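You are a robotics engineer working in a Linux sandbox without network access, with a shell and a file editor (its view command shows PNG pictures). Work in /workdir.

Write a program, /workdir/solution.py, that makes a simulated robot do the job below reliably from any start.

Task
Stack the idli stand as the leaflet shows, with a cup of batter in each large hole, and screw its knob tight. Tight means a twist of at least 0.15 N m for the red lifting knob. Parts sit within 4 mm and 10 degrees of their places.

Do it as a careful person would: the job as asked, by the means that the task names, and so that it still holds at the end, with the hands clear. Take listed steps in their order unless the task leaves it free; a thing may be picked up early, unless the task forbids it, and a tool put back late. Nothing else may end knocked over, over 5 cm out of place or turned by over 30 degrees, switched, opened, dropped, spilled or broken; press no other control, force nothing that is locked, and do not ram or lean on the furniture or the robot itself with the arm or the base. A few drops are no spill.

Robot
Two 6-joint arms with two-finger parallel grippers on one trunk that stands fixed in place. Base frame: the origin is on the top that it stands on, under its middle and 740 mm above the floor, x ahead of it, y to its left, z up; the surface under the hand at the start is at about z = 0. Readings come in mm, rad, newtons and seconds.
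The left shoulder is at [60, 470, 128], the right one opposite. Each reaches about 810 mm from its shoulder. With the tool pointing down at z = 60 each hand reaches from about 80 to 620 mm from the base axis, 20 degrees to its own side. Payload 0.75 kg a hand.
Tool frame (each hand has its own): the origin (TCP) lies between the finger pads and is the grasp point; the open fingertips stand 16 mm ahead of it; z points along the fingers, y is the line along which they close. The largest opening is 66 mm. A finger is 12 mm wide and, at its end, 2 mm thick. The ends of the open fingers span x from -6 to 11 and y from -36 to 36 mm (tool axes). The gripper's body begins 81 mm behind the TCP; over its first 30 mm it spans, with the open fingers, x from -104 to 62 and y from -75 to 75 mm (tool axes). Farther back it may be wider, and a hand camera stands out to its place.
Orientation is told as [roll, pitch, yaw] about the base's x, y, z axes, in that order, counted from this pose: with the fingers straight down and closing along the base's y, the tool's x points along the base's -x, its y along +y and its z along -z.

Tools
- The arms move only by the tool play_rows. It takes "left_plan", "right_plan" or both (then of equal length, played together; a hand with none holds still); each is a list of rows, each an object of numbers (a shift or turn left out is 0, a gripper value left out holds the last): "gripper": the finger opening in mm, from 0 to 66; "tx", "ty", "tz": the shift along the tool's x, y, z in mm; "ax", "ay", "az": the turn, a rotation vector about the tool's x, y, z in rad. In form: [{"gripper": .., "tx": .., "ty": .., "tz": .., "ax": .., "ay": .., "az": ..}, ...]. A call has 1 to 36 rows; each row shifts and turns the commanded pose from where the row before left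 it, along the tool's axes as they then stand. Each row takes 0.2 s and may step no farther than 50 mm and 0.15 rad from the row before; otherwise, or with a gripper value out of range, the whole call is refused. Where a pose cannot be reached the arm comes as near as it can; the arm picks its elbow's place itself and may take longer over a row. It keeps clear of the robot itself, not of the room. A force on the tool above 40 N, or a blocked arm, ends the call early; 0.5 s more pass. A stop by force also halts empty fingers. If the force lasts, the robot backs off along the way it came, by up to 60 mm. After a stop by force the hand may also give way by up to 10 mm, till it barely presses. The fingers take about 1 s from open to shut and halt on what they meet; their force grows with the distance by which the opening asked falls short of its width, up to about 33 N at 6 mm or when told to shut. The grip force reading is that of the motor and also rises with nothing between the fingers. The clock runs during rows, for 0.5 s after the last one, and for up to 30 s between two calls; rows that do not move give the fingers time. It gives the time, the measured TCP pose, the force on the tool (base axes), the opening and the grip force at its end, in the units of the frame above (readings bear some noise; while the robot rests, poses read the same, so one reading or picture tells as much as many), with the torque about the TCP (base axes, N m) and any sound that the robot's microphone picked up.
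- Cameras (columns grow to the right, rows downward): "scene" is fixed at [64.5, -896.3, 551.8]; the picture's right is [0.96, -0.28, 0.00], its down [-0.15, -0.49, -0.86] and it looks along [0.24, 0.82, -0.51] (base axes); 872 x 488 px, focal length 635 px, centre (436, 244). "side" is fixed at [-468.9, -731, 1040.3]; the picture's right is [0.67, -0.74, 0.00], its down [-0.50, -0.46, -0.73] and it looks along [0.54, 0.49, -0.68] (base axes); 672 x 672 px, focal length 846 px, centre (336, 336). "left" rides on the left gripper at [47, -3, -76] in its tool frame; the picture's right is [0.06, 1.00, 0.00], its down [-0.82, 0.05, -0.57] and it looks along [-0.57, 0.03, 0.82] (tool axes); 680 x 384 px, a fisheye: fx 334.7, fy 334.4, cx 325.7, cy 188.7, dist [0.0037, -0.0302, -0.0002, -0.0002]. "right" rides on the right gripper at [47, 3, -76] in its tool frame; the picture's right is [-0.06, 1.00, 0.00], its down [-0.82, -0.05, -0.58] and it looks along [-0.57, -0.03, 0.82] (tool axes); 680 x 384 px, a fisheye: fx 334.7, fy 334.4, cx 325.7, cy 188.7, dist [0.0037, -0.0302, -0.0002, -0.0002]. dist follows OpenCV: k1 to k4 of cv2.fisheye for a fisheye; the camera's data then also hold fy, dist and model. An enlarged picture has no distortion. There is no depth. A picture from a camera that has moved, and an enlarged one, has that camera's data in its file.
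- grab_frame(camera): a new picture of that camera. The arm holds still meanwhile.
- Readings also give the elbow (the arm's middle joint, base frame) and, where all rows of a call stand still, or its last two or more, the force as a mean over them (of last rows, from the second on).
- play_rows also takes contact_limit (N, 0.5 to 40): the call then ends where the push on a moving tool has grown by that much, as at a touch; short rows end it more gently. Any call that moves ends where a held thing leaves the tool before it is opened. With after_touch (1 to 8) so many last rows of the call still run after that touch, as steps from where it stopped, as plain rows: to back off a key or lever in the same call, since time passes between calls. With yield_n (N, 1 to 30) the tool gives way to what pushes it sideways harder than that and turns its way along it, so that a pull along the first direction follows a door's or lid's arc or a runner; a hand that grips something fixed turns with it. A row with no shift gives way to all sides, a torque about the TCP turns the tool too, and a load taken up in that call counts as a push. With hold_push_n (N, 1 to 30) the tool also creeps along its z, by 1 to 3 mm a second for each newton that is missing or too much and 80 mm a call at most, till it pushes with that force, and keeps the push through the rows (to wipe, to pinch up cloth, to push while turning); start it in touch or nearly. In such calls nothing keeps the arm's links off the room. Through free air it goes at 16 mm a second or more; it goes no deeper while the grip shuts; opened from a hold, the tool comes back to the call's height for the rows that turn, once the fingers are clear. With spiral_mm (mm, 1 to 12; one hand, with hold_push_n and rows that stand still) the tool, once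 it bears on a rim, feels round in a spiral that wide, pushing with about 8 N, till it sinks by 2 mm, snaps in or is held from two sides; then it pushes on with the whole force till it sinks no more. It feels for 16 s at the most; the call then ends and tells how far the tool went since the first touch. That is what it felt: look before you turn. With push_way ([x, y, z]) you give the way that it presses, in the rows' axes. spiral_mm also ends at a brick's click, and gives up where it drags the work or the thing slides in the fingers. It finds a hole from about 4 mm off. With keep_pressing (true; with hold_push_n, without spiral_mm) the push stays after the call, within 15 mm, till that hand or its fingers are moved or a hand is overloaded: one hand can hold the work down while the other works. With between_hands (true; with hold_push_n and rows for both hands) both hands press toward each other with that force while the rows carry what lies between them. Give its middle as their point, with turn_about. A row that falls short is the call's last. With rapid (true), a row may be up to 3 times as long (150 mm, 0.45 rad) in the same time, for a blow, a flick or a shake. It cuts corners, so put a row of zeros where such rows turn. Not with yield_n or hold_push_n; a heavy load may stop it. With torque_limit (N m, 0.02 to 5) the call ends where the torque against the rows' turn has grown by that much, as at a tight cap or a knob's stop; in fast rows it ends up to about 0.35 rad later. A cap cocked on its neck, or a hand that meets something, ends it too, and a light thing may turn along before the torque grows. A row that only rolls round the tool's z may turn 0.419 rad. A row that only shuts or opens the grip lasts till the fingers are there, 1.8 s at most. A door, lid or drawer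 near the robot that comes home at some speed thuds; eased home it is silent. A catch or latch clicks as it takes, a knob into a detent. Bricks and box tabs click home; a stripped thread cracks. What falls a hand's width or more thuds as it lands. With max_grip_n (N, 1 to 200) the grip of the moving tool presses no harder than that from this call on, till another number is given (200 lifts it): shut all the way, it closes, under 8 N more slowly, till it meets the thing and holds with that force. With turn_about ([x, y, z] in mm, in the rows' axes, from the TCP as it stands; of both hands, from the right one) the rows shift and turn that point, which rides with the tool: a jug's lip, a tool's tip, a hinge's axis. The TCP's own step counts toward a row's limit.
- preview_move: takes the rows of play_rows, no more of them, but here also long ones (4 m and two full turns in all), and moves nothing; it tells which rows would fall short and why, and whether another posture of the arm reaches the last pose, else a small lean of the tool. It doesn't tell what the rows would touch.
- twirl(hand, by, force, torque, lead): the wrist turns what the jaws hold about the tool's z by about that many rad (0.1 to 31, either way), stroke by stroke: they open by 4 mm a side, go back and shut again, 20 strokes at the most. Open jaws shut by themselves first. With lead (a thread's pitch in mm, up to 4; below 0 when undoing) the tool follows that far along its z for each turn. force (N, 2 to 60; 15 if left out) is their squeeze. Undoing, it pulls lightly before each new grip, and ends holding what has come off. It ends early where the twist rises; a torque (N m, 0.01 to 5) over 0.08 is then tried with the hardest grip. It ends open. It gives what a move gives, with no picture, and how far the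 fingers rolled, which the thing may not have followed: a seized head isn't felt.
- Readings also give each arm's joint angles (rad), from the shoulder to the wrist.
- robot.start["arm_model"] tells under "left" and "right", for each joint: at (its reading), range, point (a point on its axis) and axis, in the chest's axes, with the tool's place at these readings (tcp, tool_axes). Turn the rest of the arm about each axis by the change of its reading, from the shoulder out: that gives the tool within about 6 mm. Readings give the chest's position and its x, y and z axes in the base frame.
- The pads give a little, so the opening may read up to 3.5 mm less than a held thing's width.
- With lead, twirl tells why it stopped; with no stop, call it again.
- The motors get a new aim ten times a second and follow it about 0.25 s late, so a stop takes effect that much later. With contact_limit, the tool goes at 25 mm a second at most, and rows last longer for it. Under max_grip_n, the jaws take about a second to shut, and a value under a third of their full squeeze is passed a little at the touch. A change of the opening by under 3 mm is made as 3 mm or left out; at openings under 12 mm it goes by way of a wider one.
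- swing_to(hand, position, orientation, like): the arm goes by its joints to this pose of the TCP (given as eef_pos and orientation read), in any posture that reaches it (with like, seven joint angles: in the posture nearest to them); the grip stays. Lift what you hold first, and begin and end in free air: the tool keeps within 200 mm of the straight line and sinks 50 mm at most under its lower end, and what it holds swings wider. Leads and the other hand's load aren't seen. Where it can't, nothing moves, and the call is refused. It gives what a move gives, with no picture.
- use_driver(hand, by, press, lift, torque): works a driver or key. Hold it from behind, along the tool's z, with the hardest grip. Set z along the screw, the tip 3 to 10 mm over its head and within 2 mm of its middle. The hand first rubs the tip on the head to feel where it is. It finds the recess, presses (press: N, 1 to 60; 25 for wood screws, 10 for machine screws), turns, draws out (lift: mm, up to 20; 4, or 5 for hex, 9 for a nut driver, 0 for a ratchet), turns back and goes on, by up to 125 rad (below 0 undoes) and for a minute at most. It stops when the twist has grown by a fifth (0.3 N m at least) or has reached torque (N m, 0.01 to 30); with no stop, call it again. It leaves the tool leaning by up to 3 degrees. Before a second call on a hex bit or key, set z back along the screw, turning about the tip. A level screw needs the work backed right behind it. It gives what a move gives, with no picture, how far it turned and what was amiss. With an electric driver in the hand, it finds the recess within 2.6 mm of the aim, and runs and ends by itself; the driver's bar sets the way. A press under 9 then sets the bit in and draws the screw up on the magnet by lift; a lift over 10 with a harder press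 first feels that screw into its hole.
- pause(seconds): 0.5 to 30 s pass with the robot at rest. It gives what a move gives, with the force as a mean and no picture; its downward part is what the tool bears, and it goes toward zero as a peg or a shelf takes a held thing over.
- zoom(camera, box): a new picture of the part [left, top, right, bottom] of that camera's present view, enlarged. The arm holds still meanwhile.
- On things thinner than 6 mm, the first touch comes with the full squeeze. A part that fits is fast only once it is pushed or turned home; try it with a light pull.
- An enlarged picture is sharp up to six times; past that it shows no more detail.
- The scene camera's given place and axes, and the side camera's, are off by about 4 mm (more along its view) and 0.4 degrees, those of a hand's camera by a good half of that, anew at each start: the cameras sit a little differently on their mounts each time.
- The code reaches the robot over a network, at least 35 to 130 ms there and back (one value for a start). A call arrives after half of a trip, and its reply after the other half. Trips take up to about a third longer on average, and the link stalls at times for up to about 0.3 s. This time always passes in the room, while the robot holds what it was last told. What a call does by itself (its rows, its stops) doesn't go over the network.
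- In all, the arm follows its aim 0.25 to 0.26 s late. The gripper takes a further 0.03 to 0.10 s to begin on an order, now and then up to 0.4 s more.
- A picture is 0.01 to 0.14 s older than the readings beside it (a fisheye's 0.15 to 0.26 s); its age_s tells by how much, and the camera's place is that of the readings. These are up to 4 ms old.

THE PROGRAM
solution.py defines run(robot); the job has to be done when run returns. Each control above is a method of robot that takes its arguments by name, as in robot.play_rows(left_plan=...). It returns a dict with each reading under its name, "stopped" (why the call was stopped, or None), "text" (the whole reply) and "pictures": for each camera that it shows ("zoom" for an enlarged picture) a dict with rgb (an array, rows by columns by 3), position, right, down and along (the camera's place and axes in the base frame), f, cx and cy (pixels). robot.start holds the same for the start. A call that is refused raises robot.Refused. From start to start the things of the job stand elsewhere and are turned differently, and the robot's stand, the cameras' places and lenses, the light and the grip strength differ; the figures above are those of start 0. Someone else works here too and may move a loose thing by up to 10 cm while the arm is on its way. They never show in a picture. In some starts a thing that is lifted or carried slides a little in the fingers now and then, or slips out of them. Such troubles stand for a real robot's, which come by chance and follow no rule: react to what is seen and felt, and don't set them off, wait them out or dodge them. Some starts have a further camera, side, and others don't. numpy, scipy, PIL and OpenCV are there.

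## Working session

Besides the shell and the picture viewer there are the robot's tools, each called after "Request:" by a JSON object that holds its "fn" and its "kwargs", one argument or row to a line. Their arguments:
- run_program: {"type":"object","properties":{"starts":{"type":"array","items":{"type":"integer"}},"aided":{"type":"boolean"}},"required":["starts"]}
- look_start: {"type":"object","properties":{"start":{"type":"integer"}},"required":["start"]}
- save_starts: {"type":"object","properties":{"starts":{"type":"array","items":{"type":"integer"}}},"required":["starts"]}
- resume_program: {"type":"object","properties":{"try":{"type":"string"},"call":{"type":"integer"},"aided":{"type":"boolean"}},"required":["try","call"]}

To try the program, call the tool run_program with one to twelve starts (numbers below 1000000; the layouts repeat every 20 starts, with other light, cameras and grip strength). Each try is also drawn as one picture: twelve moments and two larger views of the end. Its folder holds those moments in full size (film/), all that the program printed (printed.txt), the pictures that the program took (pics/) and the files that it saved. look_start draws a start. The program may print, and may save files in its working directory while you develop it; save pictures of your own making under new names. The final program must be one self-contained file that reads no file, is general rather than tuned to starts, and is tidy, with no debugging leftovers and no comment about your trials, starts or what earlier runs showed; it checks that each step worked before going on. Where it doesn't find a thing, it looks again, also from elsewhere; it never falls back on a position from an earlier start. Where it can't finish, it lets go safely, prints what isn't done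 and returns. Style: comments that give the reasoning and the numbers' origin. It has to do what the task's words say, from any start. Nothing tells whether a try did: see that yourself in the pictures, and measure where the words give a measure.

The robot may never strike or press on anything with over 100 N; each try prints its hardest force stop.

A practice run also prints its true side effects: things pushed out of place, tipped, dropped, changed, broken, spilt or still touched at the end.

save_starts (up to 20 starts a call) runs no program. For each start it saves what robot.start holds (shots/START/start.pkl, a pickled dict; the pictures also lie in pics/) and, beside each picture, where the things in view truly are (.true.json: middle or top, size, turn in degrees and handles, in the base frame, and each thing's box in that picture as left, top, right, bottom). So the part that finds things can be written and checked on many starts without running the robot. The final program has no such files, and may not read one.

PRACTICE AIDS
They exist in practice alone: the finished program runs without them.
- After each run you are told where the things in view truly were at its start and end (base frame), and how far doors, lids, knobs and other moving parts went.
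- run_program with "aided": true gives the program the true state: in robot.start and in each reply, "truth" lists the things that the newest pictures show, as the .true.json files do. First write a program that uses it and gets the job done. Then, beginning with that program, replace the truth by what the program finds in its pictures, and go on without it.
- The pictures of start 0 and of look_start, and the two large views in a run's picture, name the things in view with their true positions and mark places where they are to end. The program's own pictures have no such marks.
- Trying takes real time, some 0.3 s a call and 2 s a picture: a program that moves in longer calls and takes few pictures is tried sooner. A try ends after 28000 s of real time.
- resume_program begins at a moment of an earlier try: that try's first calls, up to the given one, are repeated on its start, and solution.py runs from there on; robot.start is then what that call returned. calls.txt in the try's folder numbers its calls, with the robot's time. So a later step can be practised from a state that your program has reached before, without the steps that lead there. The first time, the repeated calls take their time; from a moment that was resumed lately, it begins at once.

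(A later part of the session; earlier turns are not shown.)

```bash
cd /workdir && cat dev/parts.py dev/scene.py
```

```text
# ---------------------------------------------------------------- the parts

# Sizes were measured in calibrated pictures. Each part's frame lies in the middle of its top face
# (a plate's in that of its sheet).
TRAY_FLOOR = 4.0
HOLES = 36.06 * np.array([(1, 1, 0), (-1, 1, 0), (-1, -1, 0), (1, -1, 0)], float)
SHEET, HUB_RADIUS, HUB_TOP = 3.0, 10.0, 14.0
TIER = 44.0                    # sheet, hub and spacer
SHOULDER, TIP = 128.0, 140.0   # over the base's sheet: where the square post ends, and the stud
STAND_SHEET = 24.0             # over the table
CUP_BAND = 12.3                # the straight part of a cup, which stays above its plate


class Kind:
    """A round part: its size, its outline as a camera sees it, and its colour."""

    spread = np.array([6, 6, 0.05, 0.001, 0.001, 0.001])  # too small to tell height and tilt from afar

    def __init__(self, name, height, profile, bore=0.0, tint=None, rest=None):
        """profile lists radius and depth of the walls from the top down, as far as they make sharp edges."""
        self.name, self.height, self.bore, self.tint = name, height, bore, tint
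        self.radius, self.walls = np.max(profile, 0)
        self.rest = TRAY_FLOOR + height if rest is None else rest  # the frame's height on a tray
        self.top = np.vstack([ring(profile[0][0], 0, 48)] + ([ring(bore, 0, 16)] if bore else []))
        self.skin = np.vstack([ring(radius, -depth, 48)[:, :3] for radius, depth in profile])
        self.solid = Solid.drum(self.radius, -height, 0)

    def outline(self, eye):
        """The edges seen from eye: the silhouette, the bore, and what shows of the bore's lower end."""
        if not self.walls:
            return self.top

        def on_top(points):
            return eye[:2] + (points[:, :2] - eye[:2]) * eye[2] / (eye[2] - points[:, 2:3])

        hull = self.skin[cv2.convexHull(on_top(self.skin).astype(np.float32), returnPoints=False)[:, 0]]
        hull = np.vstack([hull, hull[:1]])
        length = np.r_[0, np.cumsum(np.linalg.norm(np.diff(on_top(hull), axis=0), axis=1))]
        points = np.stack([np.interp(np.linspace(0, length[-1], 129), length, column) for column in hull.T], 1)
        lower = ring(self.bore, -self.height, 32)
        return np.vstack([np.c_[points[1::2], unit(points[2::2] - points[:-1:2])], self.top[48:],
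                          lower[np.linalg.norm(on_top(lower), axis=1) < self.bore - 0.3]])

    def candidates(self, picture, z, centre, half):
        """Rough poses: patches of the part's colour and size, or edges like its top's."""
        grain = max(0.7, self.radius / 10)
        if self.tint is None:
            return picture.matches(self.top, z, centre, half, grain, least=0.2)
        sunk = self.walls / 2
        image, valid, places = picture.from_above(z - sunk, centre, half + 2 * self.radius, grain)
        tint = self.tint(image ** 2 / 255).astype(np.float32)

        def mean(radius):
            width = radius / grain
            weight = cv2.GaussianBlur(valid.astype(np.float32), (0, 0), width)
            return cv2.GaussianBlur(tint * valid, (0, 0), width) / (weight + 1e-6)

        score = (mean(0.5 * self.radius) - mean(1.2 * self.radius)) * valid
        peaks = (score >= cv2.dilate(score, np.ones((int(2 * self.radius / grain) | 1,) * 2, np.uint8))) & (score > 0.1)
        middles = [places[cell] for cell in sorted(zip(*np.nonzero(peaks)), key=lambda cell: -score[cell])]
        # Seen at a slant, the strongest colour may lie anywhere from a wall's foot to its top.
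        eye = picture.camera[:3, 3]
        return [level_pose(np.r_[(eye + (middle - eye) * (eye[2] - z + depth) / (eye[2] - middle[2]))[:2], z])
                for middle in middles for depth in np.unique(self.walls * np.array([0.15, 0.5, 0.85]))]

    def has_colour(self, picture, frame, solids=()):
        if self.tint is None:
            return True
        inner = np.vstack([ring(0.6 * self.radius, -share * self.walls, 8)[:, :3] for share in (0, 0.3, 0.6, 0.9)])
        colours, shown = picture.colours(carry(frame, inner), solids)
        return shown.sum() >= 8 and np.median(self.tint(colours[shown])) > 0.5

    def find(self, picture, z, centre, half, solids=()):
        """Sightings of such parts standing at height z within half of centre, the best first."""
        eye, found = picture.camera[:3, 3], []
        for guess in self.candidates(picture, z, centre, half)[:30]:
            # At more than 50 degrees from the vertical, parts hide each other and the trays glare.
            if unit(eye - guess[:3, 3])[2] < 0.64 or not self.has_colour(picture, guess, solids):
                continue
            seen = picture.fit(self.outline, guess, self.spread, self.radius ** 0.45, solids)
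            if seen and seen.match > 0.7 and seen.cover > 0.45 and self.has_colour(picture, seen.in_base, solids):
                found.append(seen)
        found.sort(key=lambda seen: -seen.cover * seen.match)
        return [seen for index, seen in enumerate(found)
                if all(np.linalg.norm(seen.frame[:3, 3] - other.frame[:3, 3]) > self.radius for other in found[:index])]


def paleness(rgb):
    """Batter is bright in all three colours; trays, wood and shaded steel are not."""
    return np.clip((rgb.min(-1) - 70) / 80, 0, 1)


def blackness(rgb):
    return np.clip((105 - rgb.max(-1)) / 60, 0, 1)


def redness(rgb):
    """The knob has over twice as much red as green; the wood has at most 1.6 times."""
    return np.clip(rgb[..., 0] / (rgb[..., 1] + 10) - 1.3, 0, 1)


class PlateKind(Kind):
    spread = np.array([20, 20, 15, 0.08, 0.08, 0.1])  # its outline tells its whole pose

    def __init__(self):
        super().__init__('plate', SHEET, [(88.0, 0)])
        small = [ring(2.8, 0, 10, np.array(way) * radius)
                 for way in ((1, 0), (0, 1), (-1, 0), (0, -1)) for radius in (56, 70)]
        self.top = np.vstack([ring(25.4, 0, 48, hole) for hole in HOLES] + small + [ring(self.radius, 2, 96)])

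    def candidates(self, picture, z, centre, half):
        return picture.matches(self.top, z, centre, half, 2.0, np.arange(0, 90, 6) * DEG, 0.12)[:4]


class CupKind(Kind):
    def __init__(self):
        super().__init__('cup', 30.0, [(28.8, 0)], tint=paleness)  # its walls mirror what is round them
        self.rim = np.vstack([ring(29.45, 0, 48), ring(27.95, 0, 48)])

    def outline(self, eye):
        """From close by both edges of the rim show, now one more and now the other."""
        return self.rim if np.linalg.norm(eye) < 150 else self.top


def post_outline(eye):
    """The stud's chamfered tip, which is the frame's origin, and the top of the square below it."""
    corners = [(3.9 * x, 3.9 * y, SHOULDER - TIP - 0.3) for x, y in ((1, 1), (-1, 1), (-1, -1), (1, -1))]
    square = np.vstack([line(corners[index - 1], corners[index], 12) for index in range(4)])
    return np.vstack([ring(2.1, 0, 20), ring(3.0, -1.6, 24), square[~STUD.hides(eye, square[:, :3], 0.2)]])


STUD = Solid.drum(3.0, SHOULDER - TIP, -1.0)
PLATE, CUP = PlateKind(), CupKind()
SPACER = Kind('spacer', 27.0, [(10.0, 0), (10.0, 27)], 6.25, blackness)
WASHER = Kind('washer', 2.0, [(13.0, 0)], 3.6, rest=14.0)  # it lies on a pedestal
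KNOB = Kind('knob', 20.0, [(14.2, 0), (15.0, 11), (13.7, 17.5)], tint=redness)

# ---------------------------------------------------------------- what is where

HUB = Solid.drum(HUB_RADIUS, 0, HUB_TOP)
POST = Solid.drum(5.7, 0, TIP)  # as wide as the square's diagonal
TABLE = Solid.box((-500, 1200), (-1000, 1000), (-50, TRAY_FLOOR))
# The robot's own feet on the table: the trunk's at the origin and the arms' under the shoulders.
ROBOT_FEET = [Solid.drum(60, 0, 130)] + [Solid.drum(90, 0, 140).at(pose([60, y, 0])) for y in (470, -470)]


class Part:
    """A part and its pose: in the base frame, in the stand's when stacked, in the tool's when held."""

    def __init__(self, kind, frame):
        self.kind, self.frame = kind, frame

    @property
    def point(self):
        return self.frame[:3, 3].copy()

    def solids(self, parent=np.eye(4)):
        return [solid.at(parent @ self.frame) for solid in [self.kind.solid] + [HUB] * (self.kind is PLATE)]


class Scene:
    """The things on the table as last seen, and how the hands get round them."""

    def __init__(self, arms):
        self.arms = arms
        self.loose, self.stacked = [], [Part(PLATE, np.eye(4))]
        self.stand = None
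        self.held = {arm: [] for arm in arms}  # solids in the tool frame
        # Until the parts are found: everything lower than the post, with 25 mm for the arms' errors.
        self.unknown = [Solid.box((120, 700), (-700, 700), (0, STAND_SHEET + TIP + 25))]
        self.fence_off_leaflet(470, 0)

    def fence_off_leaflet(self, foot_x, middle_y):
        """The leaflet stands behind the parts; it is under 400 mm wide and leans back by over 15 degrees."""
        self.leaflet = Solid([(x + 0.27 * z, middle_y + y, z)
                              for x in (foot_x, foot_x + 200) for y in (-220, 220) for z in (0, 330)])

    def things(self, without=()):
        solids = [solid for part in self.loose if part not in without for solid in part.solids()]
        if self.stand is not None and self not in without:
            solids += [solid for part in self.stacked if part not in without for solid in part.solids(self.stand)]
            solids += [POST.at(self.stand)] * (POST not in without)
        return solids

    def obstacles(self, arm, without=()):
        others = [solid.at(other.tool) for other in self.arms if other is not arm
                  for solid in HAND_BODY + fingers(other.gap)]
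        fixed = self.unknown + ROBOT_FEET + [self.leaflet] + [TABLE] * (TABLE not in without)
        return self.things(without) + others + fixed

    @staticmethod
    def clearance(tool, hand, obstacles):
        """The least distance between solids that ride on the tool and the obstacles."""
        corners = carry(tool, np.vstack([solid.corners for solid in hand]))
        distances = [solid.distance(corners).min() for solid in obstacles]
        near = [solid.corners for solid, distance in zip(obstacles, distances) if distance < 110]
        if near:
            points = carry(inverse(tool), np.vstack(near))
            distances += [solid.distance(points).min() for solid in hand]
        return min(distances)

    def best_pose(self, arm, options, obstacles, room=3.0):
        """Of (cost, poses) options, the poses that the arm reaches with the most room to spare."""
        hand, rated = HAND_BODY + fingers(WIDE_OPEN), []
        for cost, poses in options:
            if all(arm.is_easy(tool) for tool in poses):
                stretch, twist = np.max([arm.strain(tool) for tool in poses], 0)
                free = min(self.clearance(tool, hand, obstacles) for tool in poses)
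                # In mm of room: more than 15 gains nothing; the ends of the arm's ranges cost a little.
                strain = max(stretch - 560, 0) / 8 + max(twist / DEG - 140, 0) / 6
                rated.append((cost + strain - min(free, 15), free, poses))
        for _, free, poses in sorted(rated, key=lambda option: option[0]):
            if free > room and all(arm.reach(tool) is not None for tool in poses):
                return poses
        return None

    def route(self, arm, goal, without=()):
        """The shortest clear way to goal, by poses above and round its two ends."""
        hand, obstacles = HAND_BODY + fingers(arm.gap) + self.held[arm], self.obstacles(arm, without)
        ends = [arm.tool, goal]
        # The way keeps 12 mm from everything, except that it may narrow toward an end that is closer.
        margins = [min(self.clearance(tool, hand, obstacles) - 1.5, 12) for tool in ends]

        def is_clear(tool):
            aside = [np.linalg.norm(difference(end, tool) * [1, 1, 0, 100, 100, 100]) for end in ends]
            wanted = min(12, *(margin + 0.1 * distance for margin, distance in zip(margins, aside)))
            return (np.linalg.norm(carry(tool, WRIST) - arm.shoulder) < 598.5
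                    and self.clearance(tool, hand, obstacles) >= wanted)

        def is_open(first, second):
            at, span = arm.way(first, second), difference(second, first)
            shares = np.linspace(0, 1, 3 + int(np.linalg.norm(span[:3]) / 10 + np.linalg.norm(span[3:]) / 0.07))
            return all(is_clear(at(share)) for offset in (2, 0, 3, 1) for share in shares[1:-1][offset::4])

        if is_open(*ends):
            return [goal]
        shifts = [UP * z for z in (15, 30, 50, 80, 120, 170)]
        shifts += [point for radius, z in ((35, 0), (80, 0), (80, 40), (150, 0), (150, 90)) for point in ring(radius, z, 10)[:, :3]]
        nodes = ends + [tool for tool in (shifted(end, shift) for end in ends for shift in shifts)
                        if is_clear(tool) and arm.is_easy(tool)]
        points = np.array([tool[:3, 3] for tool in nodes])
        lengths = 40 + np.linalg.norm((points[:, None] - points) * [1, 1, 1.5], axis=2)
        checked = set()
        while True:  # legs are checked only once they lie on the shortest way that is left
            total, previous = dijkstra(lengths, indices=0, return_predecessors=True)
            if np.isinf(total[1]):
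                raise Stuck(f'the {arm.name} hand finds no clear way to {goal[:3, 3].round()}')
            order = [1]
            while order[0] != 0:
                order.insert(0, previous[order[0]])
            for leg in zip(order, order[1:]):
                if leg not in checked and not is_open(nodes[leg[0]], nodes[leg[1]]):
                    lengths[leg] = lengths[leg[::-1]] = 0  # no leg
                    break
                checked.add(leg)
            else:
                return [nodes[index] for index in order[1:]]

    def travel(self, arm, goal, pace=30.0, without=()):
        for tool in self.route(arm, goal, without):
            arm.line_to(tool, pace)

    def viewpoint(self, arm, point, distance, turns, leans):
        """A pose from which the camera sees point in the band of its picture that the fingers leave free."""
        sight = np.array([-np.sin(18 * DEG), 0, np.cos(18 * DEG)])
        bearing = np.arctan2(*(point - arm.shoulder)[1::-1])
        options = []
        for rank, (lean, turn) in enumerate(itertools.product(leans, turns)):
            axes = tool_axes(bearing + turn * DEG, lean * DEG)
            options.append((20 * rank, [pose(point - axes @ (distance * sight + arm.mount[:3, 3]), axes)]))
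        poses = self.best_pose(arm, options, self.obstacles(arm), room=12)
        return poses and poses[0]
```

```bash
cd /workdir && cat dev/survey.py dev/job.py
```

```text
# ---------------------------------------------------------------- finding the parts

class Survey:
    """Looks over the table with the hand cameras, calibrates the arms and lists the parts."""

    def __init__(self, robot, scene):
        self.robot, self.scene, self.arms = robot, scene, scene.arms
        self.calibration = Calibration(self.arms)
        self.plate_marks, self.pictures = [], []

    def park(self, arm):
        """Out of the other hand's way, high over the arm's own tray."""
        self.scene.travel(arm, pose([arm.shoulder[0] + 190, 0.9 * arm.shoulder[1], 240], FINGERS_DOWN))

    def look_at(self, arm, point, distance, turns=(0, 40, -40), leans=(-18, 0, 15, 30)):
        tool = self.scene.viewpoint(arm, np.asarray(point, float), distance, turns, leans)
        if tool is None:
            return None
        self.scene.travel(arm, tool)
        return arm.look()

    def scan(self, arm, turn=0):
        """Pictures of all that the arm reaches on the table, each place in at least two."""
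        inward = -np.sign(arm.shoulder[1])
        for column, bearing in enumerate((0, 27, 54)):
            for radius in (190, 300, 410, 520)[::(-1) ** column]:
                point = arm.shoulder * [1, 1, 0] + rotation(UP * inward * bearing * DEG) @ [radius, 0, 0]
                picture = self.look_at(arm, point, 310, (turn, 0))
                if picture:
                    yield picture

    def calibrate_on_plates(self, picture):
        camera = picture.camera
        for seen in PLATE.find(picture, 14, camera[:3, 3] + 120 * camera[:3, 2], 260):
            if seen.match < 0.8:  # true plates match better; the leaflet's drawings reach 0.73
                continue
            frame = seen.in_base
            # Two plates are never within 90 mm of each other.
            mark = next((mark for mark in self.plate_marks if np.hypot(*(mark.point - frame[:3, 3])[:2]) < 90), None)
            if mark is None or self.calibration.surprise(seen, mark) > 5:  # new, or it was moved
                self.plate_marks = [other for other in self.plate_marks if other is not mark]
                mark = Mark([*frame[:2, 3], 14], yaw_of(frame), 10)
                self.plate_marks.append(mark)
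            self.calibration.add(seen, mark)
            self.calibration.solve(3)

    def agreed(self, kind, pictures):
        """Groups of sightings from different places that put a part on the same spot, the largest first."""
        scene, groups = self.scene, []
        for picture in pictures:
            for seen in kind.find(picture, kind.rest, picture.camera[:3, 3], 260):
                point = seen.at_height(kind.rest)
                if scene.leaflet.distance(point[None])[0] < 0 or np.hypot(*(point - scene.stand[:3, 3])[:2]) < 90:
                    continue
                group = next((group for group in groups if np.linalg.norm(group[0].at_height(kind.rest) - point) < 9), None)
                groups.append([seen]) if group is None else group.append(seen)
        return sorted((group for group in groups if len(group) > 1), key=lambda group: -sum(seen.match ** 4 for seen in group))

    def first(self):
        scene, calibration = self.scene, self.calibration
        for arm in self.arms:
            self.calibrate_on_plates(arm.whole_picture)
        for arm in self.arms:
            self.park(arm)
        for turn in (0, 50, -50):
            for arm in self.arms:
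                for picture in self.scan(arm, turn):
                    self.calibrate_on_plates(picture)
                    self.pictures.append(picture)
                self.park(arm)
            if len(self.plate_marks) >= 3:
                break
        else:
            raise Stuck('the base and its two plates were not all found')
        # The base's sheet stands on feet, 17 mm higher than the plates lie.
        self.plate_marks.sort(key=lambda mark: -mark.point[2])
        for mark, height in zip(self.plate_marks, (STAND_SHEET, PLATE.rest, PLATE.rest)):
            mark.height, mark.height_spread = height, 0.2
        calibration.solve(4)
        scene.stand = self.plate_marks[0].frame
        scene.fence_off_leaflet(max(mark.point[0] for mark in self.plate_marks) + PLATE.radius, scene.stand[1, 3])
        marks = [(PLATE, mark) for mark in self.plate_marks[1:3]]
        for kind, count in ((CUP, 12), (SPACER, 3), (WASHER, 1), (KNOB, 1)):
            for group in self.agreed(kind, self.pictures)[:count]:
                marks.append((kind, Mark(group[0].at_height(kind.rest), height_spread=0.3)))
                for seen in group:
                    calibration.add(seen, marks[-1][1], whole=False)
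        calibration.solve(4)
        scene.stand = self.plate_marks[0].frame
        scene.loose = [Part(kind, mark.frame) for kind, mark in marks]
        scene.unknown = []

    def circle_stand(self, arm, mark):
        """Calibrate on the stand from close by, in postures like those of the work."""
        for turn, lean, distance in ((0, 15, 210), (60, -10, 200), (100, -29, 190), (145, -25, 230),
                                     (30, 0, 250), (-50, -10, 200), (-100, -29, 190), (-145, -25, 230)):
            picture = self.look_at(arm, mark.point, distance, (turn, turn + 15, turn - 15), (lean, lean + 12))
            seen = picture and picture.fit(PLATE.outline, mark.frame, PLATE.spread, 5, [POST.at(mark.frame)])
            if seen and seen.match > 0.8 and seen.cover > 0.35 and self.calibration.surprise(seen, mark) < 8:
                self.calibration.add(seen, mark)
                self.calibration.solve()
                self.scene.stand = mark.frame

    def free_spot(self, x):
        """The place at this x, nearest to the middle, where the stand's feet stay off the green trays."""
        points = np.array([(x + dx, y, 5.0) for dx in range(-90, 91, 10) for y in range(-220, 221, 3)])
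        votes = np.zeros(len(points))
        for picture in self.pictures:
            colours, shown = picture.colours(points, self.scene.things())
            votes += shown * np.sign(colours[:, 1] - colours[:, 0] - 4)
        tray = points[votes > 0]
        spots = np.array([(x, y, STAND_SHEET) for y in range(-80, 81)], float)
        room = np.linalg.norm(spots[:, None, :2] - tray[:, :2], axis=2).min(1, initial=999)
        # The feet stand out to 84 mm. The cups' hand needs more reach than the other, hence the 15.
        return spots[np.argmax(np.minimum(room, 91) - 0.1 * np.abs(spots[:, 1] - 15))]

# ---------------------------------------------------------------- the job

LOOKING_DOWN = -29  # degrees of lean at which the camera stands right above the fingertips
# How each part is held: how far under its frame the fingertips go, its width there, the force in N.
GRIPS = {CUP: (9.5, 58, 12), SPACER: (10.0, 20, 20), PLATE: (-3.0, 20, 30), WASHER: (4.5, 26, 20), KNOB: (15.0, 30, 25)}


def grip_pose(point, yaw, lean):
    """The tool pose (lean in degrees) that puts the fingers' lowest corner at point."""
    axes = tool_axes(yaw, lean * DEG)
    return pose(point - axes @ [2.5 + 5.5 * np.clip(lean / 29, -1, 1), 0, 16], axes)


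def level_distance(first, second):
    return np.hypot(*(first[:2, 3] - second[:2, 3]))


class Job:
    def __init__(self, robot):
        self.robot = robot
        self.left, self.right = self.arms = [Arm(robot, name) for name in ('left', 'right')]
        self.scene = Scene(self.arms)
        self.survey = Survey(robot, self.scene)

    def bring_stand_near(self):
        scene, arm = self.scene, self.right
        spot = self.survey.free_spot(230)
        target = level_pose(spot, yaw_of(scene.stand))
        options = []
        for quarter, lean in itertools.product(range(4), (-29, 20, 30, 40, 50, 60)):
            grip = pose(UP * 95, tool_axes(quarter * np.pi / 2, lean * DEG)) @ pose([-2, 0, -6])
            back = grip @ pose([0, 0, -45])
            options.append((abs(lean) / 10, [scene.stand @ back, scene.stand @ grip, shifted(scene.stand @ grip, UP * 15),
                                             shifted(target @ grip, UP * 15), target @ back]))
        back, grip, *_ = scene.best_pose(arm, options, scene.obstacles(arm))
        scene.travel(arm, back)
        arm.put(grip, 15, height_within=2)
        arm.grip(0, 25)
        held = inverse(arm.tool) @ scene.stand
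        arm.line_to(shifted(arm.tool, UP * 15), 8)
        arm.line_to(shifted(target, UP * 15) @ inverse(held), 15)
        seen = arm.look().fit(PLATE.outline, arm.tool @ held, PLATE.spread, 5, [POST.at(arm.tool @ held)])
        held = seen.in_tool
        arm.put(shifted(target, UP * 1.0) @ inverse(held), 5, held[:3, 3], within=2)
        dbg('down', difference(arm.tool @ held, target))
        arm.grip(WIDE_OPEN)
        scene.stand = target
        arm.line_to(arm.tool @ pose([0, 0, -45]), 15)
        mark = Mark(spot, yaw_of(target))
        for arm in (self.right, self.left):
            self.survey.circle_stand(arm, mark)
            self.survey.park(arm)

    def fetch(self, arm, kind, lean, yaws=None):
        """Pick up a loose part and return it with its pose in the tool frame."""
        scene = self.scene
        depth, width, force = GRIPS[kind]
        top = HUB_TOP if kind is PLATE else 0.0
        part = min((part for part in scene.loose if part.kind is kind), key=lambda part: level_distance(part.frame, scene.stand))
        headings = yaws(part) if yaws else np.arange(0, 360, 10) * DEG
        options = [(abs(wrap(yaw - heading(arm.tool))) / 2, [grip_pose(part.point + UP * z, yaw, lean) for z in (top + 14, -depth)]) for yaw in headings]
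        hover, grip = scene.best_pose(arm, options, scene.obstacles(arm, [part, TABLE]))
        scene.travel(arm, hover)
        seen = arm.look().fit(kind.outline, part.frame, kind.spread, 4)
        dbg(kind.name, 'seen', seen.match, seen.cover, difference(seen.in_base, part.frame))
        yaw = heading(grip) + wrap(yaw_of(seen.in_base) - yaw_of(part.frame))
        part.frame = level_pose(seen.at_height(part.point[2]), yaw_of(seen.in_base) if kind is PLATE else yaw)
        grip = grip_pose(part.point - UP * depth, yaw, lean)
        arm.put(grip, 8, carry(inverse(grip), part.point))
        arm.grip(0, force)
        dbg('gap', arm.gap, arm.reply[arm.name + '_grasp_force'], difference(arm.tool, grip))
        scene.loose.remove(part)
        held = Part(kind, inverse(arm.tool) @ part.frame)
        scene.held[arm] = held.solids()
        arm.line_to(shifted(arm.tool, UP * 12), 5)
        self.measure_held(arm, held, arm.look())
        return held

    def measure_held(self, arm, held, picture):
        spread = [2, 2, 2, 0.05, 0.05, 0.05] if held.kind in (PLATE, CUP) else [2, 2, 0.3, 0.01, 0.01, 0.001]
        seen = picture.fit(held.kind.outline, picture.tool @ held.frame, spread, 3)
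        dbg('held', seen and (seen.match, seen.cover, difference(seen.in_base, picture.tool @ held.frame).round(3)))
        if seen and seen.match > 0.6:
            held.frame = seen.in_tool if held.kind is PLATE else pose(seen.in_tool[:3, 3], held.frame[:3, :3])

    def top_plate(self):
        return [part for part in self.scene.stacked if part.kind is PLATE][-1]

    def sight_stand(self, picture):
        scene, plate = self.scene, self.top_plate()
        above = scene.stacked[scene.stacked.index(plate) + 1:]
        solids = [solid for part in above for solid in part.solids(scene.stand)] + [POST.at(scene.stand)]
        solids += [solid.at(picture.tool) for solid in scene.held[picture.arm]]
        guess = scene.stand @ plate.frame
        seen = picture.fit(PLATE.outline, guess, [5, 5, 0.3, 0.002, 0.002, 0.05], 4, solids)
        dbg('stand', seen and (seen.match, seen.cover, difference(seen.in_base, guess).round(3)))
        if seen and seen.match > 0.6:
            scene.stand = level_pose(seen.at_height(guess[2, 3]), yaw_of(seen.in_base)) @ inverse(plate.frame)

    def seat_cup(self, hole):
        scene, arm, plate = self.scene, self.left, self.top_plate()
        depth = GRIPS[CUP][0]

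        def seat():
            return carry(scene.stand @ plate.frame, hole + UP * CUP_BAND)

        options = [((lean + 29) / 12, [grip_pose(seat() + UP * (z - depth), yaw * DEG, lean) for z in (36, 0)])
                   for yaw in range(0, 360, 6) for lean in (-29, -24, -18, -10, 0, 12)]
        hover, _ = scene.best_pose(arm, options, scene.obstacles(arm, [plate, TABLE]), room=2)
        lean, yaw = np.degrees(np.arcsin(-hover[2, 0])), heading(hover)
        dbg('CUP', hole, lean, np.degrees(yaw), np.abs(tool_axes(yaw, lean * DEG) - hover[:3, :3]).max())
        held = self.fetch(arm, CUP, lean)
        scene.travel(arm, level_pose(seat() + UP * 36, yaw) @ inverse(held.frame), 20)
        picture = arm.look()
        self.measure_held(arm, held, picture)
        self.sight_stand(picture)
        goal = level_pose(seat() + UP * 1.0, yaw) @ inverse(held.frame)
        arm.put(shifted(goal, UP * 22), 8, held.point, within=1.0, height_within=2)
        arm.put(goal, 5, held.point, within=0.8, height_within=1.2)
        dbg('down', difference(arm.tool, goal))
        arm.grip(WIDE_OPEN)
        scene.held[arm] = []
        arm.line_to(shifted(arm.tool, UP * 28), 10)
        seen = arm.look().fit(CUP.outline, level_pose(seat()), [3, 3, 3, 0.1, 0.1, 0.001], 3)
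        dbg('seated', seen and (seen.match, seen.cover, difference(seen.in_base, level_pose(seat())).round(3)))
        scene.stacked.append(Part(CUP, plate.frame @ level_pose(hole + UP * CUP_BAND)))

    def thread(self, kind, seat):
        """Put a part on the post; seat is the height of its frame there, in the stand's frame."""
        scene, arm = self.scene, self.right
        depth = GRIPS[kind][0]
        over = TIP + kind.height + 10
        release = max(seat + 1, TIP - 83 + depth)
        options = [(0, [grip_pose(carry(scene.stand, UP * (z - depth)), yaw * DEG, LOOKING_DOWN) for z in (over + 15, release)])
                   for yaw in range(0, 360, 10)]
        yaw = heading(scene.best_pose(arm, options, scene.obstacles(arm, [POST, TABLE]))[0])
        dbg('THREAD', kind.name, np.degrees(yaw), release - seat)

        def yaws(part):
            return yaw + yaw_of(part.frame) - yaw_of(scene.stand) + np.arange(4) * np.pi / 2

        held = self.fetch(arm, kind, LOOKING_DOWN, yaws if kind is PLATE else None)

        def goal(z):
            turn = yaw - heading(pose(axes=held.frame[:3, :3].T))
            if kind is PLATE:
                turn += wrap(yaw_of(scene.stand) - turn, np.pi / 2)
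            return level_pose(carry(scene.stand, UP * z), turn) @ inverse(held.frame)

        ahead = unit(goal(over)[:3, 2] * [1, 1, 0])
        aside = ahead * 24
        if kind is PLATE:
            aside = max(HOLES @ scene.stand[:3, :3].T, key=lambda hole: hole @ ahead)
        scene.travel(arm, shifted(goal(over), -aside), 20)
        picture = arm.look()
        self.measure_held(arm, held, picture)
        if kind is not PLATE:
            self.sight_stand(picture)
        arm.look_closely(carry(scene.stand, UP * TIP), 30)
        arm.put(goal(over - 4), 8, held.point - inverse(arm.tool)[:3, 2] * kind.height, within=0.4)
        arm.look_closely(arm.tool[:3, :3] @ held.point + arm.tool[:3, 3], 30)
        foot = carry(held.frame, -UP * kind.height)
        if kind is not WASHER:
            arm.put(goal(SHOULDER + kind.height + 3), 3, foot, within=0.25)
            dbg('over', difference(arm.tool @ held.frame, goal(SHOULDER + kind.height + 3) @ held.frame))
            arm.look_closely(arm.tool[:3, :3] @ held.point + arm.tool[:3, 3], 30)
            arm.line_to(goal(SHOULDER + kind.height - 6), 1.5)
            miss = difference(arm.tool @ held.frame, goal(SHOULDER + kind.height - 6) @ held.frame)
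            dbg('through', miss)
            if miss[2] > 4:
                arm.look_closely(arm.tool[:3, :3] @ held.point + arm.tool[:3, 3], 30)
                raise Stuck('blocked')
        arm.put(goal(release), 6, foot, within=1.0)
        dbg('down', difference(arm.tool @ held.frame, goal(release) @ held.frame))
        turn = yaw_of(arm.tool @ held.frame) - yaw_of(scene.stand)
        arm.grip(WIDE_OPEN)
        scene.held[arm] = []
        scene.stacked.append(Part(kind, level_pose(UP * seat, wrap(turn, np.pi / 2) * (kind is PLATE))))
        arm.line_to(grip_pose(carry(scene.stand, UP * (TIP + 12)), yaw, LOOKING_DOWN), 15)
        self.sight_stand(arm.look())
        arm.look_closely(carry(scene.stand, UP * TIP), 30)

    def screw_knob(self):
        scene, arm = self.scene, self.right
        held = self.fetch(arm, KNOB, 0)
        yaw = np.arctan2(*(scene.stand[:3, 3] - arm.shoulder)[1::-1])

        def goal(z):
            return level_pose(carry(scene.stand, UP * (z + KNOB.height)), yaw) @ inverse(held.frame)

        scene.travel(arm, goal(TIP + 8), 20)
        picture = arm.look()
        self.measure_held(arm, held, picture)
        self.sight_stand(picture)
        arm.put(goal(TIP + 2), 3, held.point, within=0.4)
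        arm.line_to(goal(TIP - 5), 1.5)
        dbg('knob down', difference(arm.tool, goal(TIP)))
        for _ in range(3):
            reply = self.robot.twirl(hand=arm.name, by=25, force=20, torque=0.25, lead=1.0)
            arm.read(reply)
            print(reply['text'][:400])
            dbg('twirl', difference(arm.tool, goal(TIP)), reply['stopped'])
            if 'twist' in reply['text']:
                break
        arm.aim = None
        arm.grip(WIDE_OPEN)
        arm.look()
        arm.line_to(shifted(arm.tool, UP * 25) @ pose([0, 0, 0]), 10)
        arm.look()


def run(robot):
    job = Job(robot)
    job.survey.first()
    job.bring_stand_near()
    for tier in range(3):
        for hole in sorted(HOLES, key=lambda hole: -np.linalg.norm(carry(job.scene.stand, hole) - job.left.shoulder)):
            job.seat_cup(hole)
        job.survey.park(job.left)
        job.thread(SPACER, TIER * tier + HUB_TOP + SPACER.height)
        if tier < 2:
            job.thread(PLATE, TIER * (tier + 1))
            job.survey.park(job.right)
    job.thread(WASHER, 2 * TIER + HUB_TOP + SPACER.height + WASHER.height)
    job.screw_knob()
    job.survey.park(job.right)
```

```bash
cd /workdir && sed -n 325,440p dev/core.py
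```

```text
        size = np.abs(outline[:, :2]).max() + 2 * grain
        image, valid, places = self.from_above(z, centre, half + size, grain)
        field = cv2.GaussianBlur(edge_field(image) * valid[..., None], (0, 0), 1.0)
        middle = int(size / grain)
        scores = []
        for yaw in yaws:
            turn = rotation(UP * yaw)
            cells = np.round(outline[:, :3] @ turn.T / grain).astype(int) + middle
            template = np.zeros((2 * middle + 1, 2 * middle + 1, 2), np.float32)
            np.add.at(template, (cells[:, 1], cells[:, 0]), edge_code(outline[:, 3:] @ turn.T))
            scores.append(cv2.matchTemplate(field, template, cv2.TM_CCORR) / len(outline))
        best, which = np.max(scores, 0), np.argmax(scores, 0)
        peaks = (best >= cv2.dilate(best, np.ones((middle | 1,) * 2, np.uint8))) & (best > least)
        cells = sorted(zip(*np.nonzero(peaks)), key=lambda cell: -best[cell])
        return [level_pose(places[row + middle, column + middle], yaws[which[row, column]])
                for row, column in cells]


def camera_pose(data):
    axes = Rotation.from_matrix(np.array([data['right'], data['down'], data['along']]).T).as_matrix()
    return pose(data['position'], axes)


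class Sighting:
    """A thing's pose in a camera's frame. match is the share of the outline in view that lay on
    edges, cover the share of the whole outline."""

    def __init__(self, picture, frame, information, match, cover):
        self.arm, self.angles = picture.arm, picture.angles
        self.frame, self.information, self.match, self.cover = frame, information, match, cover

    @property
    def in_tool(self):
        return self.arm.true_mount() @ self.frame

    @property
    def in_base(self):
        return self.arm.true_tool(self.angles) @ self.in_tool

    def at_height(self, z):
        """Where the line of sight to the thing's origin meets the given height."""
        eye = (self.arm.true_tool(self.angles) @ self.arm.true_mount())[:3, 3]
        sight = self.in_base[:3, 3] - eye
        return eye + sight * (z - eye[2]) / sight[2]


# ---------------------------------------------------------------- arms

class Arm:
    """One arm: its true geometry (as far as calibrated) and its moves."""

    # Sizes to expect of the errors: six joint zeros, the mount's shift and tilt, the camera's shift
    # and tilt, four joints' give under gravity (rad per N m) and three link lengths.
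    ERROR_SIZES = np.r_[0.02, 0.02, 0.02, 0.06, 0.06, 0.06, [6.0] * 3, [0.01] * 3, [2.0] * 3, [0.004] * 3,
                        0.002, 0.003, 0.015, 0.015, [0.7] * 3]
    # A joint hangs below its command under its load, and friction, which grows with the load, keeps it
    # behind. In rad, and rad per N m; fitted to the commands and readings of slow moves.
    SAG = np.array([0, 0.003, 0.003, 0.012, 0.012, 0])
    PLAY = np.array([0.0045, 0.0005, 0.0015, 0.0018, 0.0018, 0.005])
    PLAY_PER_LOAD = np.array([0, 0.0017, 0.002, 0, 0, 0])

    def __init__(self, robot, name):
        self.robot, self.name = robot, name
        model, joints = robot.start['arm_model'][name], [0, 1, 3, 4, 5, 6]  # the third joint is a dummy
        chest = np.array(robot.start['chest position'])
        self.zero = np.array(model['at'])[joints]
        self.limits = np.array(model['range'])[joints]
        self.pivots = np.array(model['point'])[joints] + chest
        self.axes = unit(np.array(model['axis'])[joints])
        self.home = pose(model['tcp'] + chest, Rotation.from_matrix(np.array(model['tool_axes']).T).as_matrix())
        self.shoulder = self.pivots[1]
        self.errors = np.zeros(len(self.ERROR_SIZES))
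        self.aim = None  # the joint angles of the commanded pose, while that is known
        self.push = np.zeros(6)  # how hard each joint leans on its friction, from -1 to 1
        self.bias = np.zeros(6)  # what the joints lately lagged beyond the model
        self.read(robot.start)
        self.mount = inverse(self.read_pose) @ camera_pose(robot.start['pictures'][name])
        self.whole_picture = Picture(robot.start['pictures'][name], self)

    def read(self, reply):
        name = self.name
        self.reply = reply
        axes = Rotation.from_euler('xyz', reply[name + '_orientation']).as_matrix() @ FINGERS_DOWN
        self.read_pose = pose(reply[name + '_eef_pos'], axes)
        # The pose is read ten times finer than the joint angles, so these are worked out from it.
        self.angles = self.angles_for(self.read_pose, np.array(reply[name + '_joint angles'])[[0, 1, 3, 4, 5, 6]])
        self.gap = reply[name + '_finger_gap']

    def chain(self, angles, frame=np.eye(4), stretch=(0, 0, 0)):
        """The tool's pose, the joints' axes and points on them, and the three long links' directions."""
        axes, pivots, links = [], [], []
        for joint in range(6):
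            axis, pivot = self.axes[joint], self.pivots[joint]
            axes.append(frame[:3, :3] @ axis)
            pivots.append(carry(frame, pivot))
            turn = rotation(axis * (angles[joint] - self.zero[joint]))
            frame = frame @ pose(pivot - turn @ pivot, turn)
            if joint in (1, 2, 4):
                links.append(frame[:3, :3] @ unit(self.pivots[joint + 1] - pivot))
                frame = shifted(frame, links[-1] * stretch[len(links) - 1])
        return frame @ self.home, np.array(axes), np.array(pivots), np.array(links)

    def gravity_torques(self, angles):
        """Rough torques (N m) on the four joints that carry weight: masses at elbow, wrist and hand."""
        tool, axes, pivots, _ = self.chain(angles)
        masses = ((2, pivots[2], 0.6), (3, pivots[4], 0.5), (6, carry(tool, [-10, 0, -110]), 0.6))
        return np.array([sum(-0.00981 * mass * np.cross(point - pivots[joint], UP) @ axes[joint]
                             for beyond, point, mass in masses if beyond > joint) for joint in range(1, 5)])

    def true_chain(self, angles, torques=None):
        errors = self.errors
        torques = self.gravity_torques(angles) if torques is None else torques
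        turn = rotation(errors[9:12])
        base = pose(errors[6:9] + self.shoulder - turn @ self.shoulder, turn)
        return self.chain(angles + errors[:6] + np.r_[0, errors[18:22] * torques, 0], base, errors[22:])
```

```bash
cd /workdir && cat dev/log.py dev/build.py dev/show.py dev/off.py dev/expK.py dev/mkstate.py dev/fitview.py dev/z1.py dev/t5.py dev/t4.py; nproc; free -g
```

```text
# ---- dev only: logging wrapper
import pickle as _pk, traceback as _tb, time as _tm
np.set_printoptions(suppress=True,linewidth=200)
_LOG=[None]
class _Log:
    def __init__(s,robot):
        s._r=robot; s.start=robot.start; s.Refused=robot.Refused; s._f=open('log.pkl','wb'); s.n=0; _LOG[0]=s
        s._put('start',{},robot.start)
    def _put(s,name,kw,rep):
        o={k:v for k,v in rep.items() if k!='pictures'}; o['n']=s.n
        o['pictures']={c:{k:(v if k!='rgb' else cv2.imencode('.png',v)[1]) for k,v in p.items()} for c,p in rep.get('pictures',{}).items()}
        _pk.dump((name,kw,o),s._f); s._f.flush()
    def note(s,tag,obj):
        _pk.dump(('note',tag,obj),s._f); s._f.flush()
    def __getattr__(s,name):
        def f(**kw):
            rep=getattr(s._r,name)(**kw); s.n+=1; s._put(name,kw,rep); return rep
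        return f
_follow=Arm.follow
def _f(s,path,*a,**k):
    q0=s.angles.copy()
    try: return _follow(s,path,*a,**k)
    finally:
        if len(path): _LOG[0].note('follow',dict(n=_LOG[0].n,arm=s.name,q0=q0,goal=path[-1],prev=path[max(len(path)-3,0)],q=s.angles.copy(),aim=s.aim,push=s.push,tq=s.gravity_torques(s.angles),miss=difference(s.tool,s.true_tool(path[-1])),tool=s.tool,who=[f.name for f in _tb.extract_stack()[-5:-1]]))
Arm.follow=_f
_look=Arm.look
def _l(s,*a,**k):
    p=_look(s,*a,**k); p.n=_LOG[0].n; _LOG[0].note('look',dict(n=p.n,arm=s.name,errors=s.errors.copy(),gap=s.gap,who=[f.name for f in _tb.extract_stack()[-5:-1]])); return p
Arm.look=_l
_lookc=Arm.look_closely
def _lc(s,*a,**k):
    p=_lookc(s,*a,**k); p.n=_LOG[0].n; _LOG[0].note('look',dict(n=p.n,arm=s.name,errors=s.errors.copy(),gap=s.gap,who=[f.name for f in _tb.extract_stack()[-5:-1]])); return p
Arm.look_closely=_lc
_fit=Picture.fit
def _ft(s,outline,guess,spread,reach,solids=()):
    r=_fit(s,outline,guess,spread,reach,solids); who=[f.name for f in _tb.extract_stack()[-4:-1]]
    if 'agreed' not in who and 'calibrate_on_plates' not in who:
        fr=r.frame if r else inverse(s.camera)@guess; X=carry(fr,outline(inverse(fr)[:3,3])[:,:3]); X=X[s.shows(X,solids)] if len(X) else X
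        _LOG[0].note('fit',dict(n=getattr(s,'n',0),who=who,guess=guess,base=r and r.in_base,tool=r and r.in_tool,match=r and r.match,cover=r and r.cover,px=s.project(X)))
    return r
Picture.fit=_ft
_print=print
def print(*a,**k):
    _LOG[0].note('print',(_LOG[0].n,' '.join(map(str,a)))); _print(*a,**k)
def dbg(*a):
    _LOG[0].note('print',(_LOG[0].n,' '.join(str(np.round(x,3) if isinstance(x,(float,np.ndarray)) else x) for x in a)))
_run=run
def run(robot):
    _run(_Log(robot))
import sys
open('/workdir/solution.py','w').write('\n'.join(open('/workdir/dev/'+p+'.py').read() for p in sys.argv[1:]))
import sys; sys.path.insert(0,'/workdir/dev'); import rd,numpy as np
np.set_printoptions(suppress=True,linewidth=200,precision=2)
run=sys.argv[1]; a=int(sys.argv[2]) if len(sys.argv)>2 else 0; b=int(sys.argv[3]) if len(sys.argv)>3 else 1e9; mv=len(sys.argv)>4
for n,t,o in rd.load('/workdir/runs/'+run,False):
    if n!='note':
        if a<=o['n']<=b and o.get('stopped'): print(o['n'],'STOP',o['stopped'])
        continue
    if t=='print' and a<=o[0]<=b: print(o[0],o[1].replace('array','').replace('np.float64','').replace('  ',' ').replace('  ',' '))
    if t=='follow' and mv and a<=o['n']<=b: print('   ',o['n'],o['who'][-1],o['miss'][:3],np.degrees(o['miss'][3:]),'dq',((o['goal']-o['q0'])*1e3).round().astype(int),'miss',((o['q']-o['goal'])*1e3).round(1))
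# dev only: rebuild Pictures (with the calibration of the moment) from a logged run
import sys,time,pickle,copy; sys.path.insert(0,'/workdir/dev')
for _p in ('core','parts','scene'): exec(open(f'/workdir/dev/{_p}.py').read())
import rd
np.set_printoptions(suppress=True,linewidth=200,precision=2)
class _R: pass
def looks(run,lo=0,hi=1e9,final=False):
    L=rd.load('/workdir/runs/'+run,False); r=_R(); r.start=L[0][2]
    dec=lambda p:{**p,'rgb':cv2.imdecode(p['rgb'],1)}
    r.start={**r.start,'pictures':{c:dec(p) for c,p in r.start['pictures'].items()}}
    arms={n:Arm(r,n) for n in ('left','right')}; last=None
    fin={o['arm']:o['errors'] for n,t,o in L if n=='note' and t=='look'}
    for n,t,o in L:
        if n!='note':
            if 'left_eef_pos' in o:
                for a in arms.values(): a.reply_=o
            last=o
        elif t=='look' and lo<=o['n']<=hi:
            a=copy.copy(arms[o['arm']]); a.read(a.reply_); a.errors=fin[o['arm']] if final else o['errors']
            p=Picture(dec(list(last['pictures'].values())[0]),a); p.n=o['n']; p.who=o['who']; p.fits=[f for m,u,f in L if m=='note' and u=='fit' and f['n']==p.n]
            yield p
def draw(p,pts,col=(0,255,255),im=None,s=1):
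    im=cv2.resize(p.rgb[:,:,::-1],None,fx=s,fy=s,interpolation=cv2.INTER_CUBIC) if im is None else im
    for u in pts: cv2.circle(im,tuple(np.round(((u+.5)*s-.5)*8).astype(int)),6,col,-1,cv2.LINE_AA,3)
    return im
def sheet(ims,cols,name='/workdir/pics/m.png'):
    ims=ims+[ims[0]*0]*(-len(ims)%cols); cv2.imwrite(name,np.vstack([np.hstack(ims[i:i+cols]) for i in range(0,len(ims),cols)]))

def setup(robot):
    now=robot.start; st=STATE['start']
    for p in st['pictures'].values(): p['rgb']=np.zeros((384,680,3),np.uint8)
    robot.start=st
    arms=[Arm(robot,n) for n in ('left','right')]
    for a in arms: a.errors=np.array(STATE['err'][a.name]); a.read(now)
    return arms
def run(robot):
    left,arm=setup(robot)
    held=np.array(STATE['held']); held[:3,:3]=arm.tool[:3,:3].T
    post=np.array([227.8,7.5,24.]); yaw=heading(arm.tool)
    left.line_to(pose([230,330,240],tool_axes(-np.pi/2,40*DEG)))
    left.line_to(pose([230,135,150],tool_axes(-np.pi/2,88*DEG)))
    def see(tag):
        left.look_closely(post+UP*142,70); r=arm.reply
        print(tag,robot.n,r['clock'],(arm.tool@held)[:3,3].round(1),r['right_contact_force'],r['right_moment'],arm.gap,round(arm.angles[5],2),r['stopped'])
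    def goal(z,turn=0): return level_pose(post+UP*(z+KNOB.height),-turn)@inverse(held)
    arm.line_to(goal(TIP+4,-2.4)); arm.line_to(goal(TIP+2,-2.4),2); pass
    r=robot.play_rows(right_plan=[{'tx':0.}]*5,hold_push_n=6,spiral_mm=4); arm.read(r); arm.aim=None; see('spiral'); print(r['text'][-300:])
    about=held[:3,3].tolist()
    for k in range(9):
        for part in range(2):
            rows=[{'az':0.14,'tz':0.02}]*17+[{'tx':0.}]*2
            arm.read(robot.play_rows(right_plan=rows,torque_limit=0.12,turn_about=about)); arm.aim=None
            if arm.reply['stopped']: break
        see('turn%d.%d'%(k,part))
        if arm.reply['stopped']: break
        arm.anchor(); arm.grip(45)
        held=pose([0,0,held[2,3]],held[:3,:3]); about=[0,0,0]
        arm.read(robot.play_rows(right_plan=[{'az':-4.76/12,'tx':0.}]*12+[{'tx':0.}]*2)); arm.aim=None
        if k==0: arm.line_to(pose([223.5,8.5,arm.tool[2,3]+2],tool_axes(yaw+2.4,0)))
        arm.grip(0,25)
    left.look()
    out=[]
    for k in range(14):
        arm.read(robot.play_rows(right_plan=[{'az':0.01}]*(1 if k<8 else 4)+[{'tx':0.}]*3)); out.append((round(arm.angles[5],3),arm.reply['right_moment'][2]))
        if 'sound' in arm.reply['text']: print(arm.reply['text'][-200:])
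        if k in (7,13): left.look(); see('tight')
    print(out)
    arm.aim=None; arm.grip(66); see('open')
# dev only: state for experiments resumed from run 009
import sys,pickle,base64; sys.path.insert(0,'/workdir/dev'); import rd,numpy as np
L=rd.load('/workdir/runs/009_start0',False); N=int(sys.argv[1])
st=dict(L[0][2]); st['pictures']={c:{k:v for k,v in p.items() if k!='rgb'} for c,p in st['pictures'].items()}
err={}
for n,t,o in L:
    if n=='note' and t=='look' and o['n']<=N+1: err[o['arm']]=o['errors'].tolist()
    if n=='note' and t=='fit' and o['n']==784 and o['who'][-1]=='measure_held': held=o['tool'].tolist()
import json
open('/workdir/dev/state.py','w').write('\nimport json\nSTATE=json.loads(%r)\n'%json.dumps(dict(start=st,err=err,held=held),default=lambda a:np.asarray(a).tolist()))
# fitview RUN scale cols n n n ... : logged pictures with the fits drawn in
exec(open('/workdir/dev/off.py').read())
run,s,cols=sys.argv[1],float(sys.argv[2]),int(sys.argv[3]); ns=[int(a) for a in sys.argv[4:]]; ims=[]
for p in looks(run,min(ns),max(ns)):
    if p.n in ns:
        k=s*384/p.rgb.shape[0]; im=draw(p,[],s=k)
        for f,c in zip(p.fits,[(0,255,255),(255,0,255),(255,255,0),(0,0,255)]*20): draw(p,f['px'],c,im,k)
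        im=np.pad(im,((0,0),(0,int(round(680*s))-im.shape[1]),(0,0)))[:int(384*s)]
        cv2.putText(im,f'{p.n} {p.who[-1]}',(4,16),0,.5,(0,255,255),1); ims.append(im)
sheet(ims,cols)
import sys; sys.path.insert(0,'/workdir/dev'); import rd,cv2,numpy as np
L=rd.load('/workdir/runs/'+sys.argv[1]); size=int(sys.argv[2]); cols=int(sys.argv[3]); a=int(sys.argv[4]) if len(sys.argv)>4 else 0; b=int(sys.argv[5]) if len(sys.argv)>5 else 1e9
ims=[]
for n,t,o in L:
    if n=='zoom' and a<=o['n']<=b:
        p=o['pictures']['zoom']; im=cv2.resize(p['rgb'][:,:,::-1],(size,size),interpolation=cv2.INTER_AREA); cv2.putText(im,str(o['n']),(4,16),0,.5,(0,255,255),1); ims.append(im)
ims+= [ims[0]*0]*(-len(ims)%cols)
cv2.imwrite('/workdir/pics/m.png',np.vstack([np.hstack(ims[i:i+cols]) for i in range(0,len(ims),cols)]))
exec(open('/workdir/dev/off.py').read())
stand=None
for p in looks('009_start0',100,790):
    for f in p.fits:
        if f['who'][-1]=='sight_stand' and f['base'] is not None: stand=level_pose([*f['base'][:2,3],24],yaw_of(f['base']))
    if p.fisheye is None and p.n in (265,305,491,532,703,748,290,338,520,547,732,764):
        tip=carry(stand,UP*TIP); d=np.linalg.norm(p.camera[:3,3]-tip)
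        data=dict(f=p.focal[0],cx=p.centre[0],cy=p.centre[1],rgb=p.rgb,position=(c:=p.arm.chain(p.angles)[0]@p.arm.mount)[:3,3],right=c[:3,0],down=c[:3,1],along=c[:3,2])
        q=Picture(data,p.arm,6*d/p.focal[0]); t=time.time(); o=[]
        for off in ((0,0),(10,0),(0,11),(0,-11)):
            sol=[WASHER.solid.at(shifted(stand,[*off,131]))] if p.n==764 else []
            g=q.seek(post_outline,shifted(stand,[*off,TIP]),4,np.arange(-8,9,2)*DEG,sol)
            b=q.fit(post_outline,g,[2,2,.05,.001,.001,.05],.4,sol)
            o.append(b and round(b.match,2))
            if off==(0,0): dd=difference(b.in_base,shifted(stand,UP*TIP))[[0,1,5]]*[1,1,57]
        print(p.n,dd,o,round(time.time()-t,2))
    elif p.fits and p.arm.name=='right' and p.fisheye is not None and p.n>240 and p.fits[0]['who'][-1] in('fetch','measure_held'):
        f=p.fits[0]; g=f['guess']
        kind=[k for n,k in ((290,SPACER),(340,PLATE),(520,SPACER),(550,PLATE),(732,SPACER),(764,WASHER),(999,KNOB)) if p.n<n][0]
        o=[]
        for sp in ([3,3,3,.001,.001,.001],[3,3,3,.03,.03,.001]):
            if kind is PLATE: continue
            r=p.fit(kind.outline,g,sp,3); o+=[round(r.match,2),difference(r.in_base,g)[:5]*[1,1,1,57,57]]
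        if o: print(p.n,kind.name,f['who'][-1],*o)
exec(open('t2.py').read().replace("__name__=='__main__'","0")); exec(open('scene.py').read())
arms,P=calibrated(0); L,R=arms['left'],arms['right']
for a in (L,R): a.errors=a.errors*0
def grip_pose(point,yaw,lean):
    axes=tool_axes(yaw,lean); return pose(point-axes@[2.5+5.5*np.clip(lean/(29*DEG),-1,1),0,16],axes)
sc=Scene([L]); sc.background=[]
for X,Y in ((235,-15),(235,10),(235,30),(215,-15),(215,30)):
    sc.stand=level_pose((X,Y,24),np.arctan2(Y-470,X-60)); sc.stacked=[Part(PLATE,np.eye(4))]; print('stand',X,Y)
    for tier in range(3):
        sc.stacked=[Part(PLATE,level_pose((0,0,TIER*tier)))]
        out=[]
        for h in HOLES:
            others=[Part(CUP,level_pose(o+[0,0,TIER*tier+12])) for o in HOLES if (o!=h).any()]
            obs=[s for o in others for s in o.solids(sc.stand)]+[POST.at(sc.stand),HUB.at(sc.stand@sc.stacked[0].frame)]+ROBOT_FEET
            pt=carry(sc.stand,h+[0,0,TIER*tier+2.5]); res=[]
            for lean in (-29,-24,-18,0,15):
                opts=[(0,[grip_pose(pt+UP*z,yaw*DEG,lean*DEG) for z in (0,40)]) for yaw in range(0,360,10)]
                p=sc.best_pose(L,opts,obs)
                res.append('--' if p is None else '%2d'%min(sc.clearance(t,HAND_BODY+fingers(66),obs) for t in p))
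            out.append(' '.join(res))
        print('  ',tier,' | '.join(out))
2
               total        used        free      shared  buff/cache   available
Mem:               3           0           3           0           0           3
Swap:              0           0           0
```

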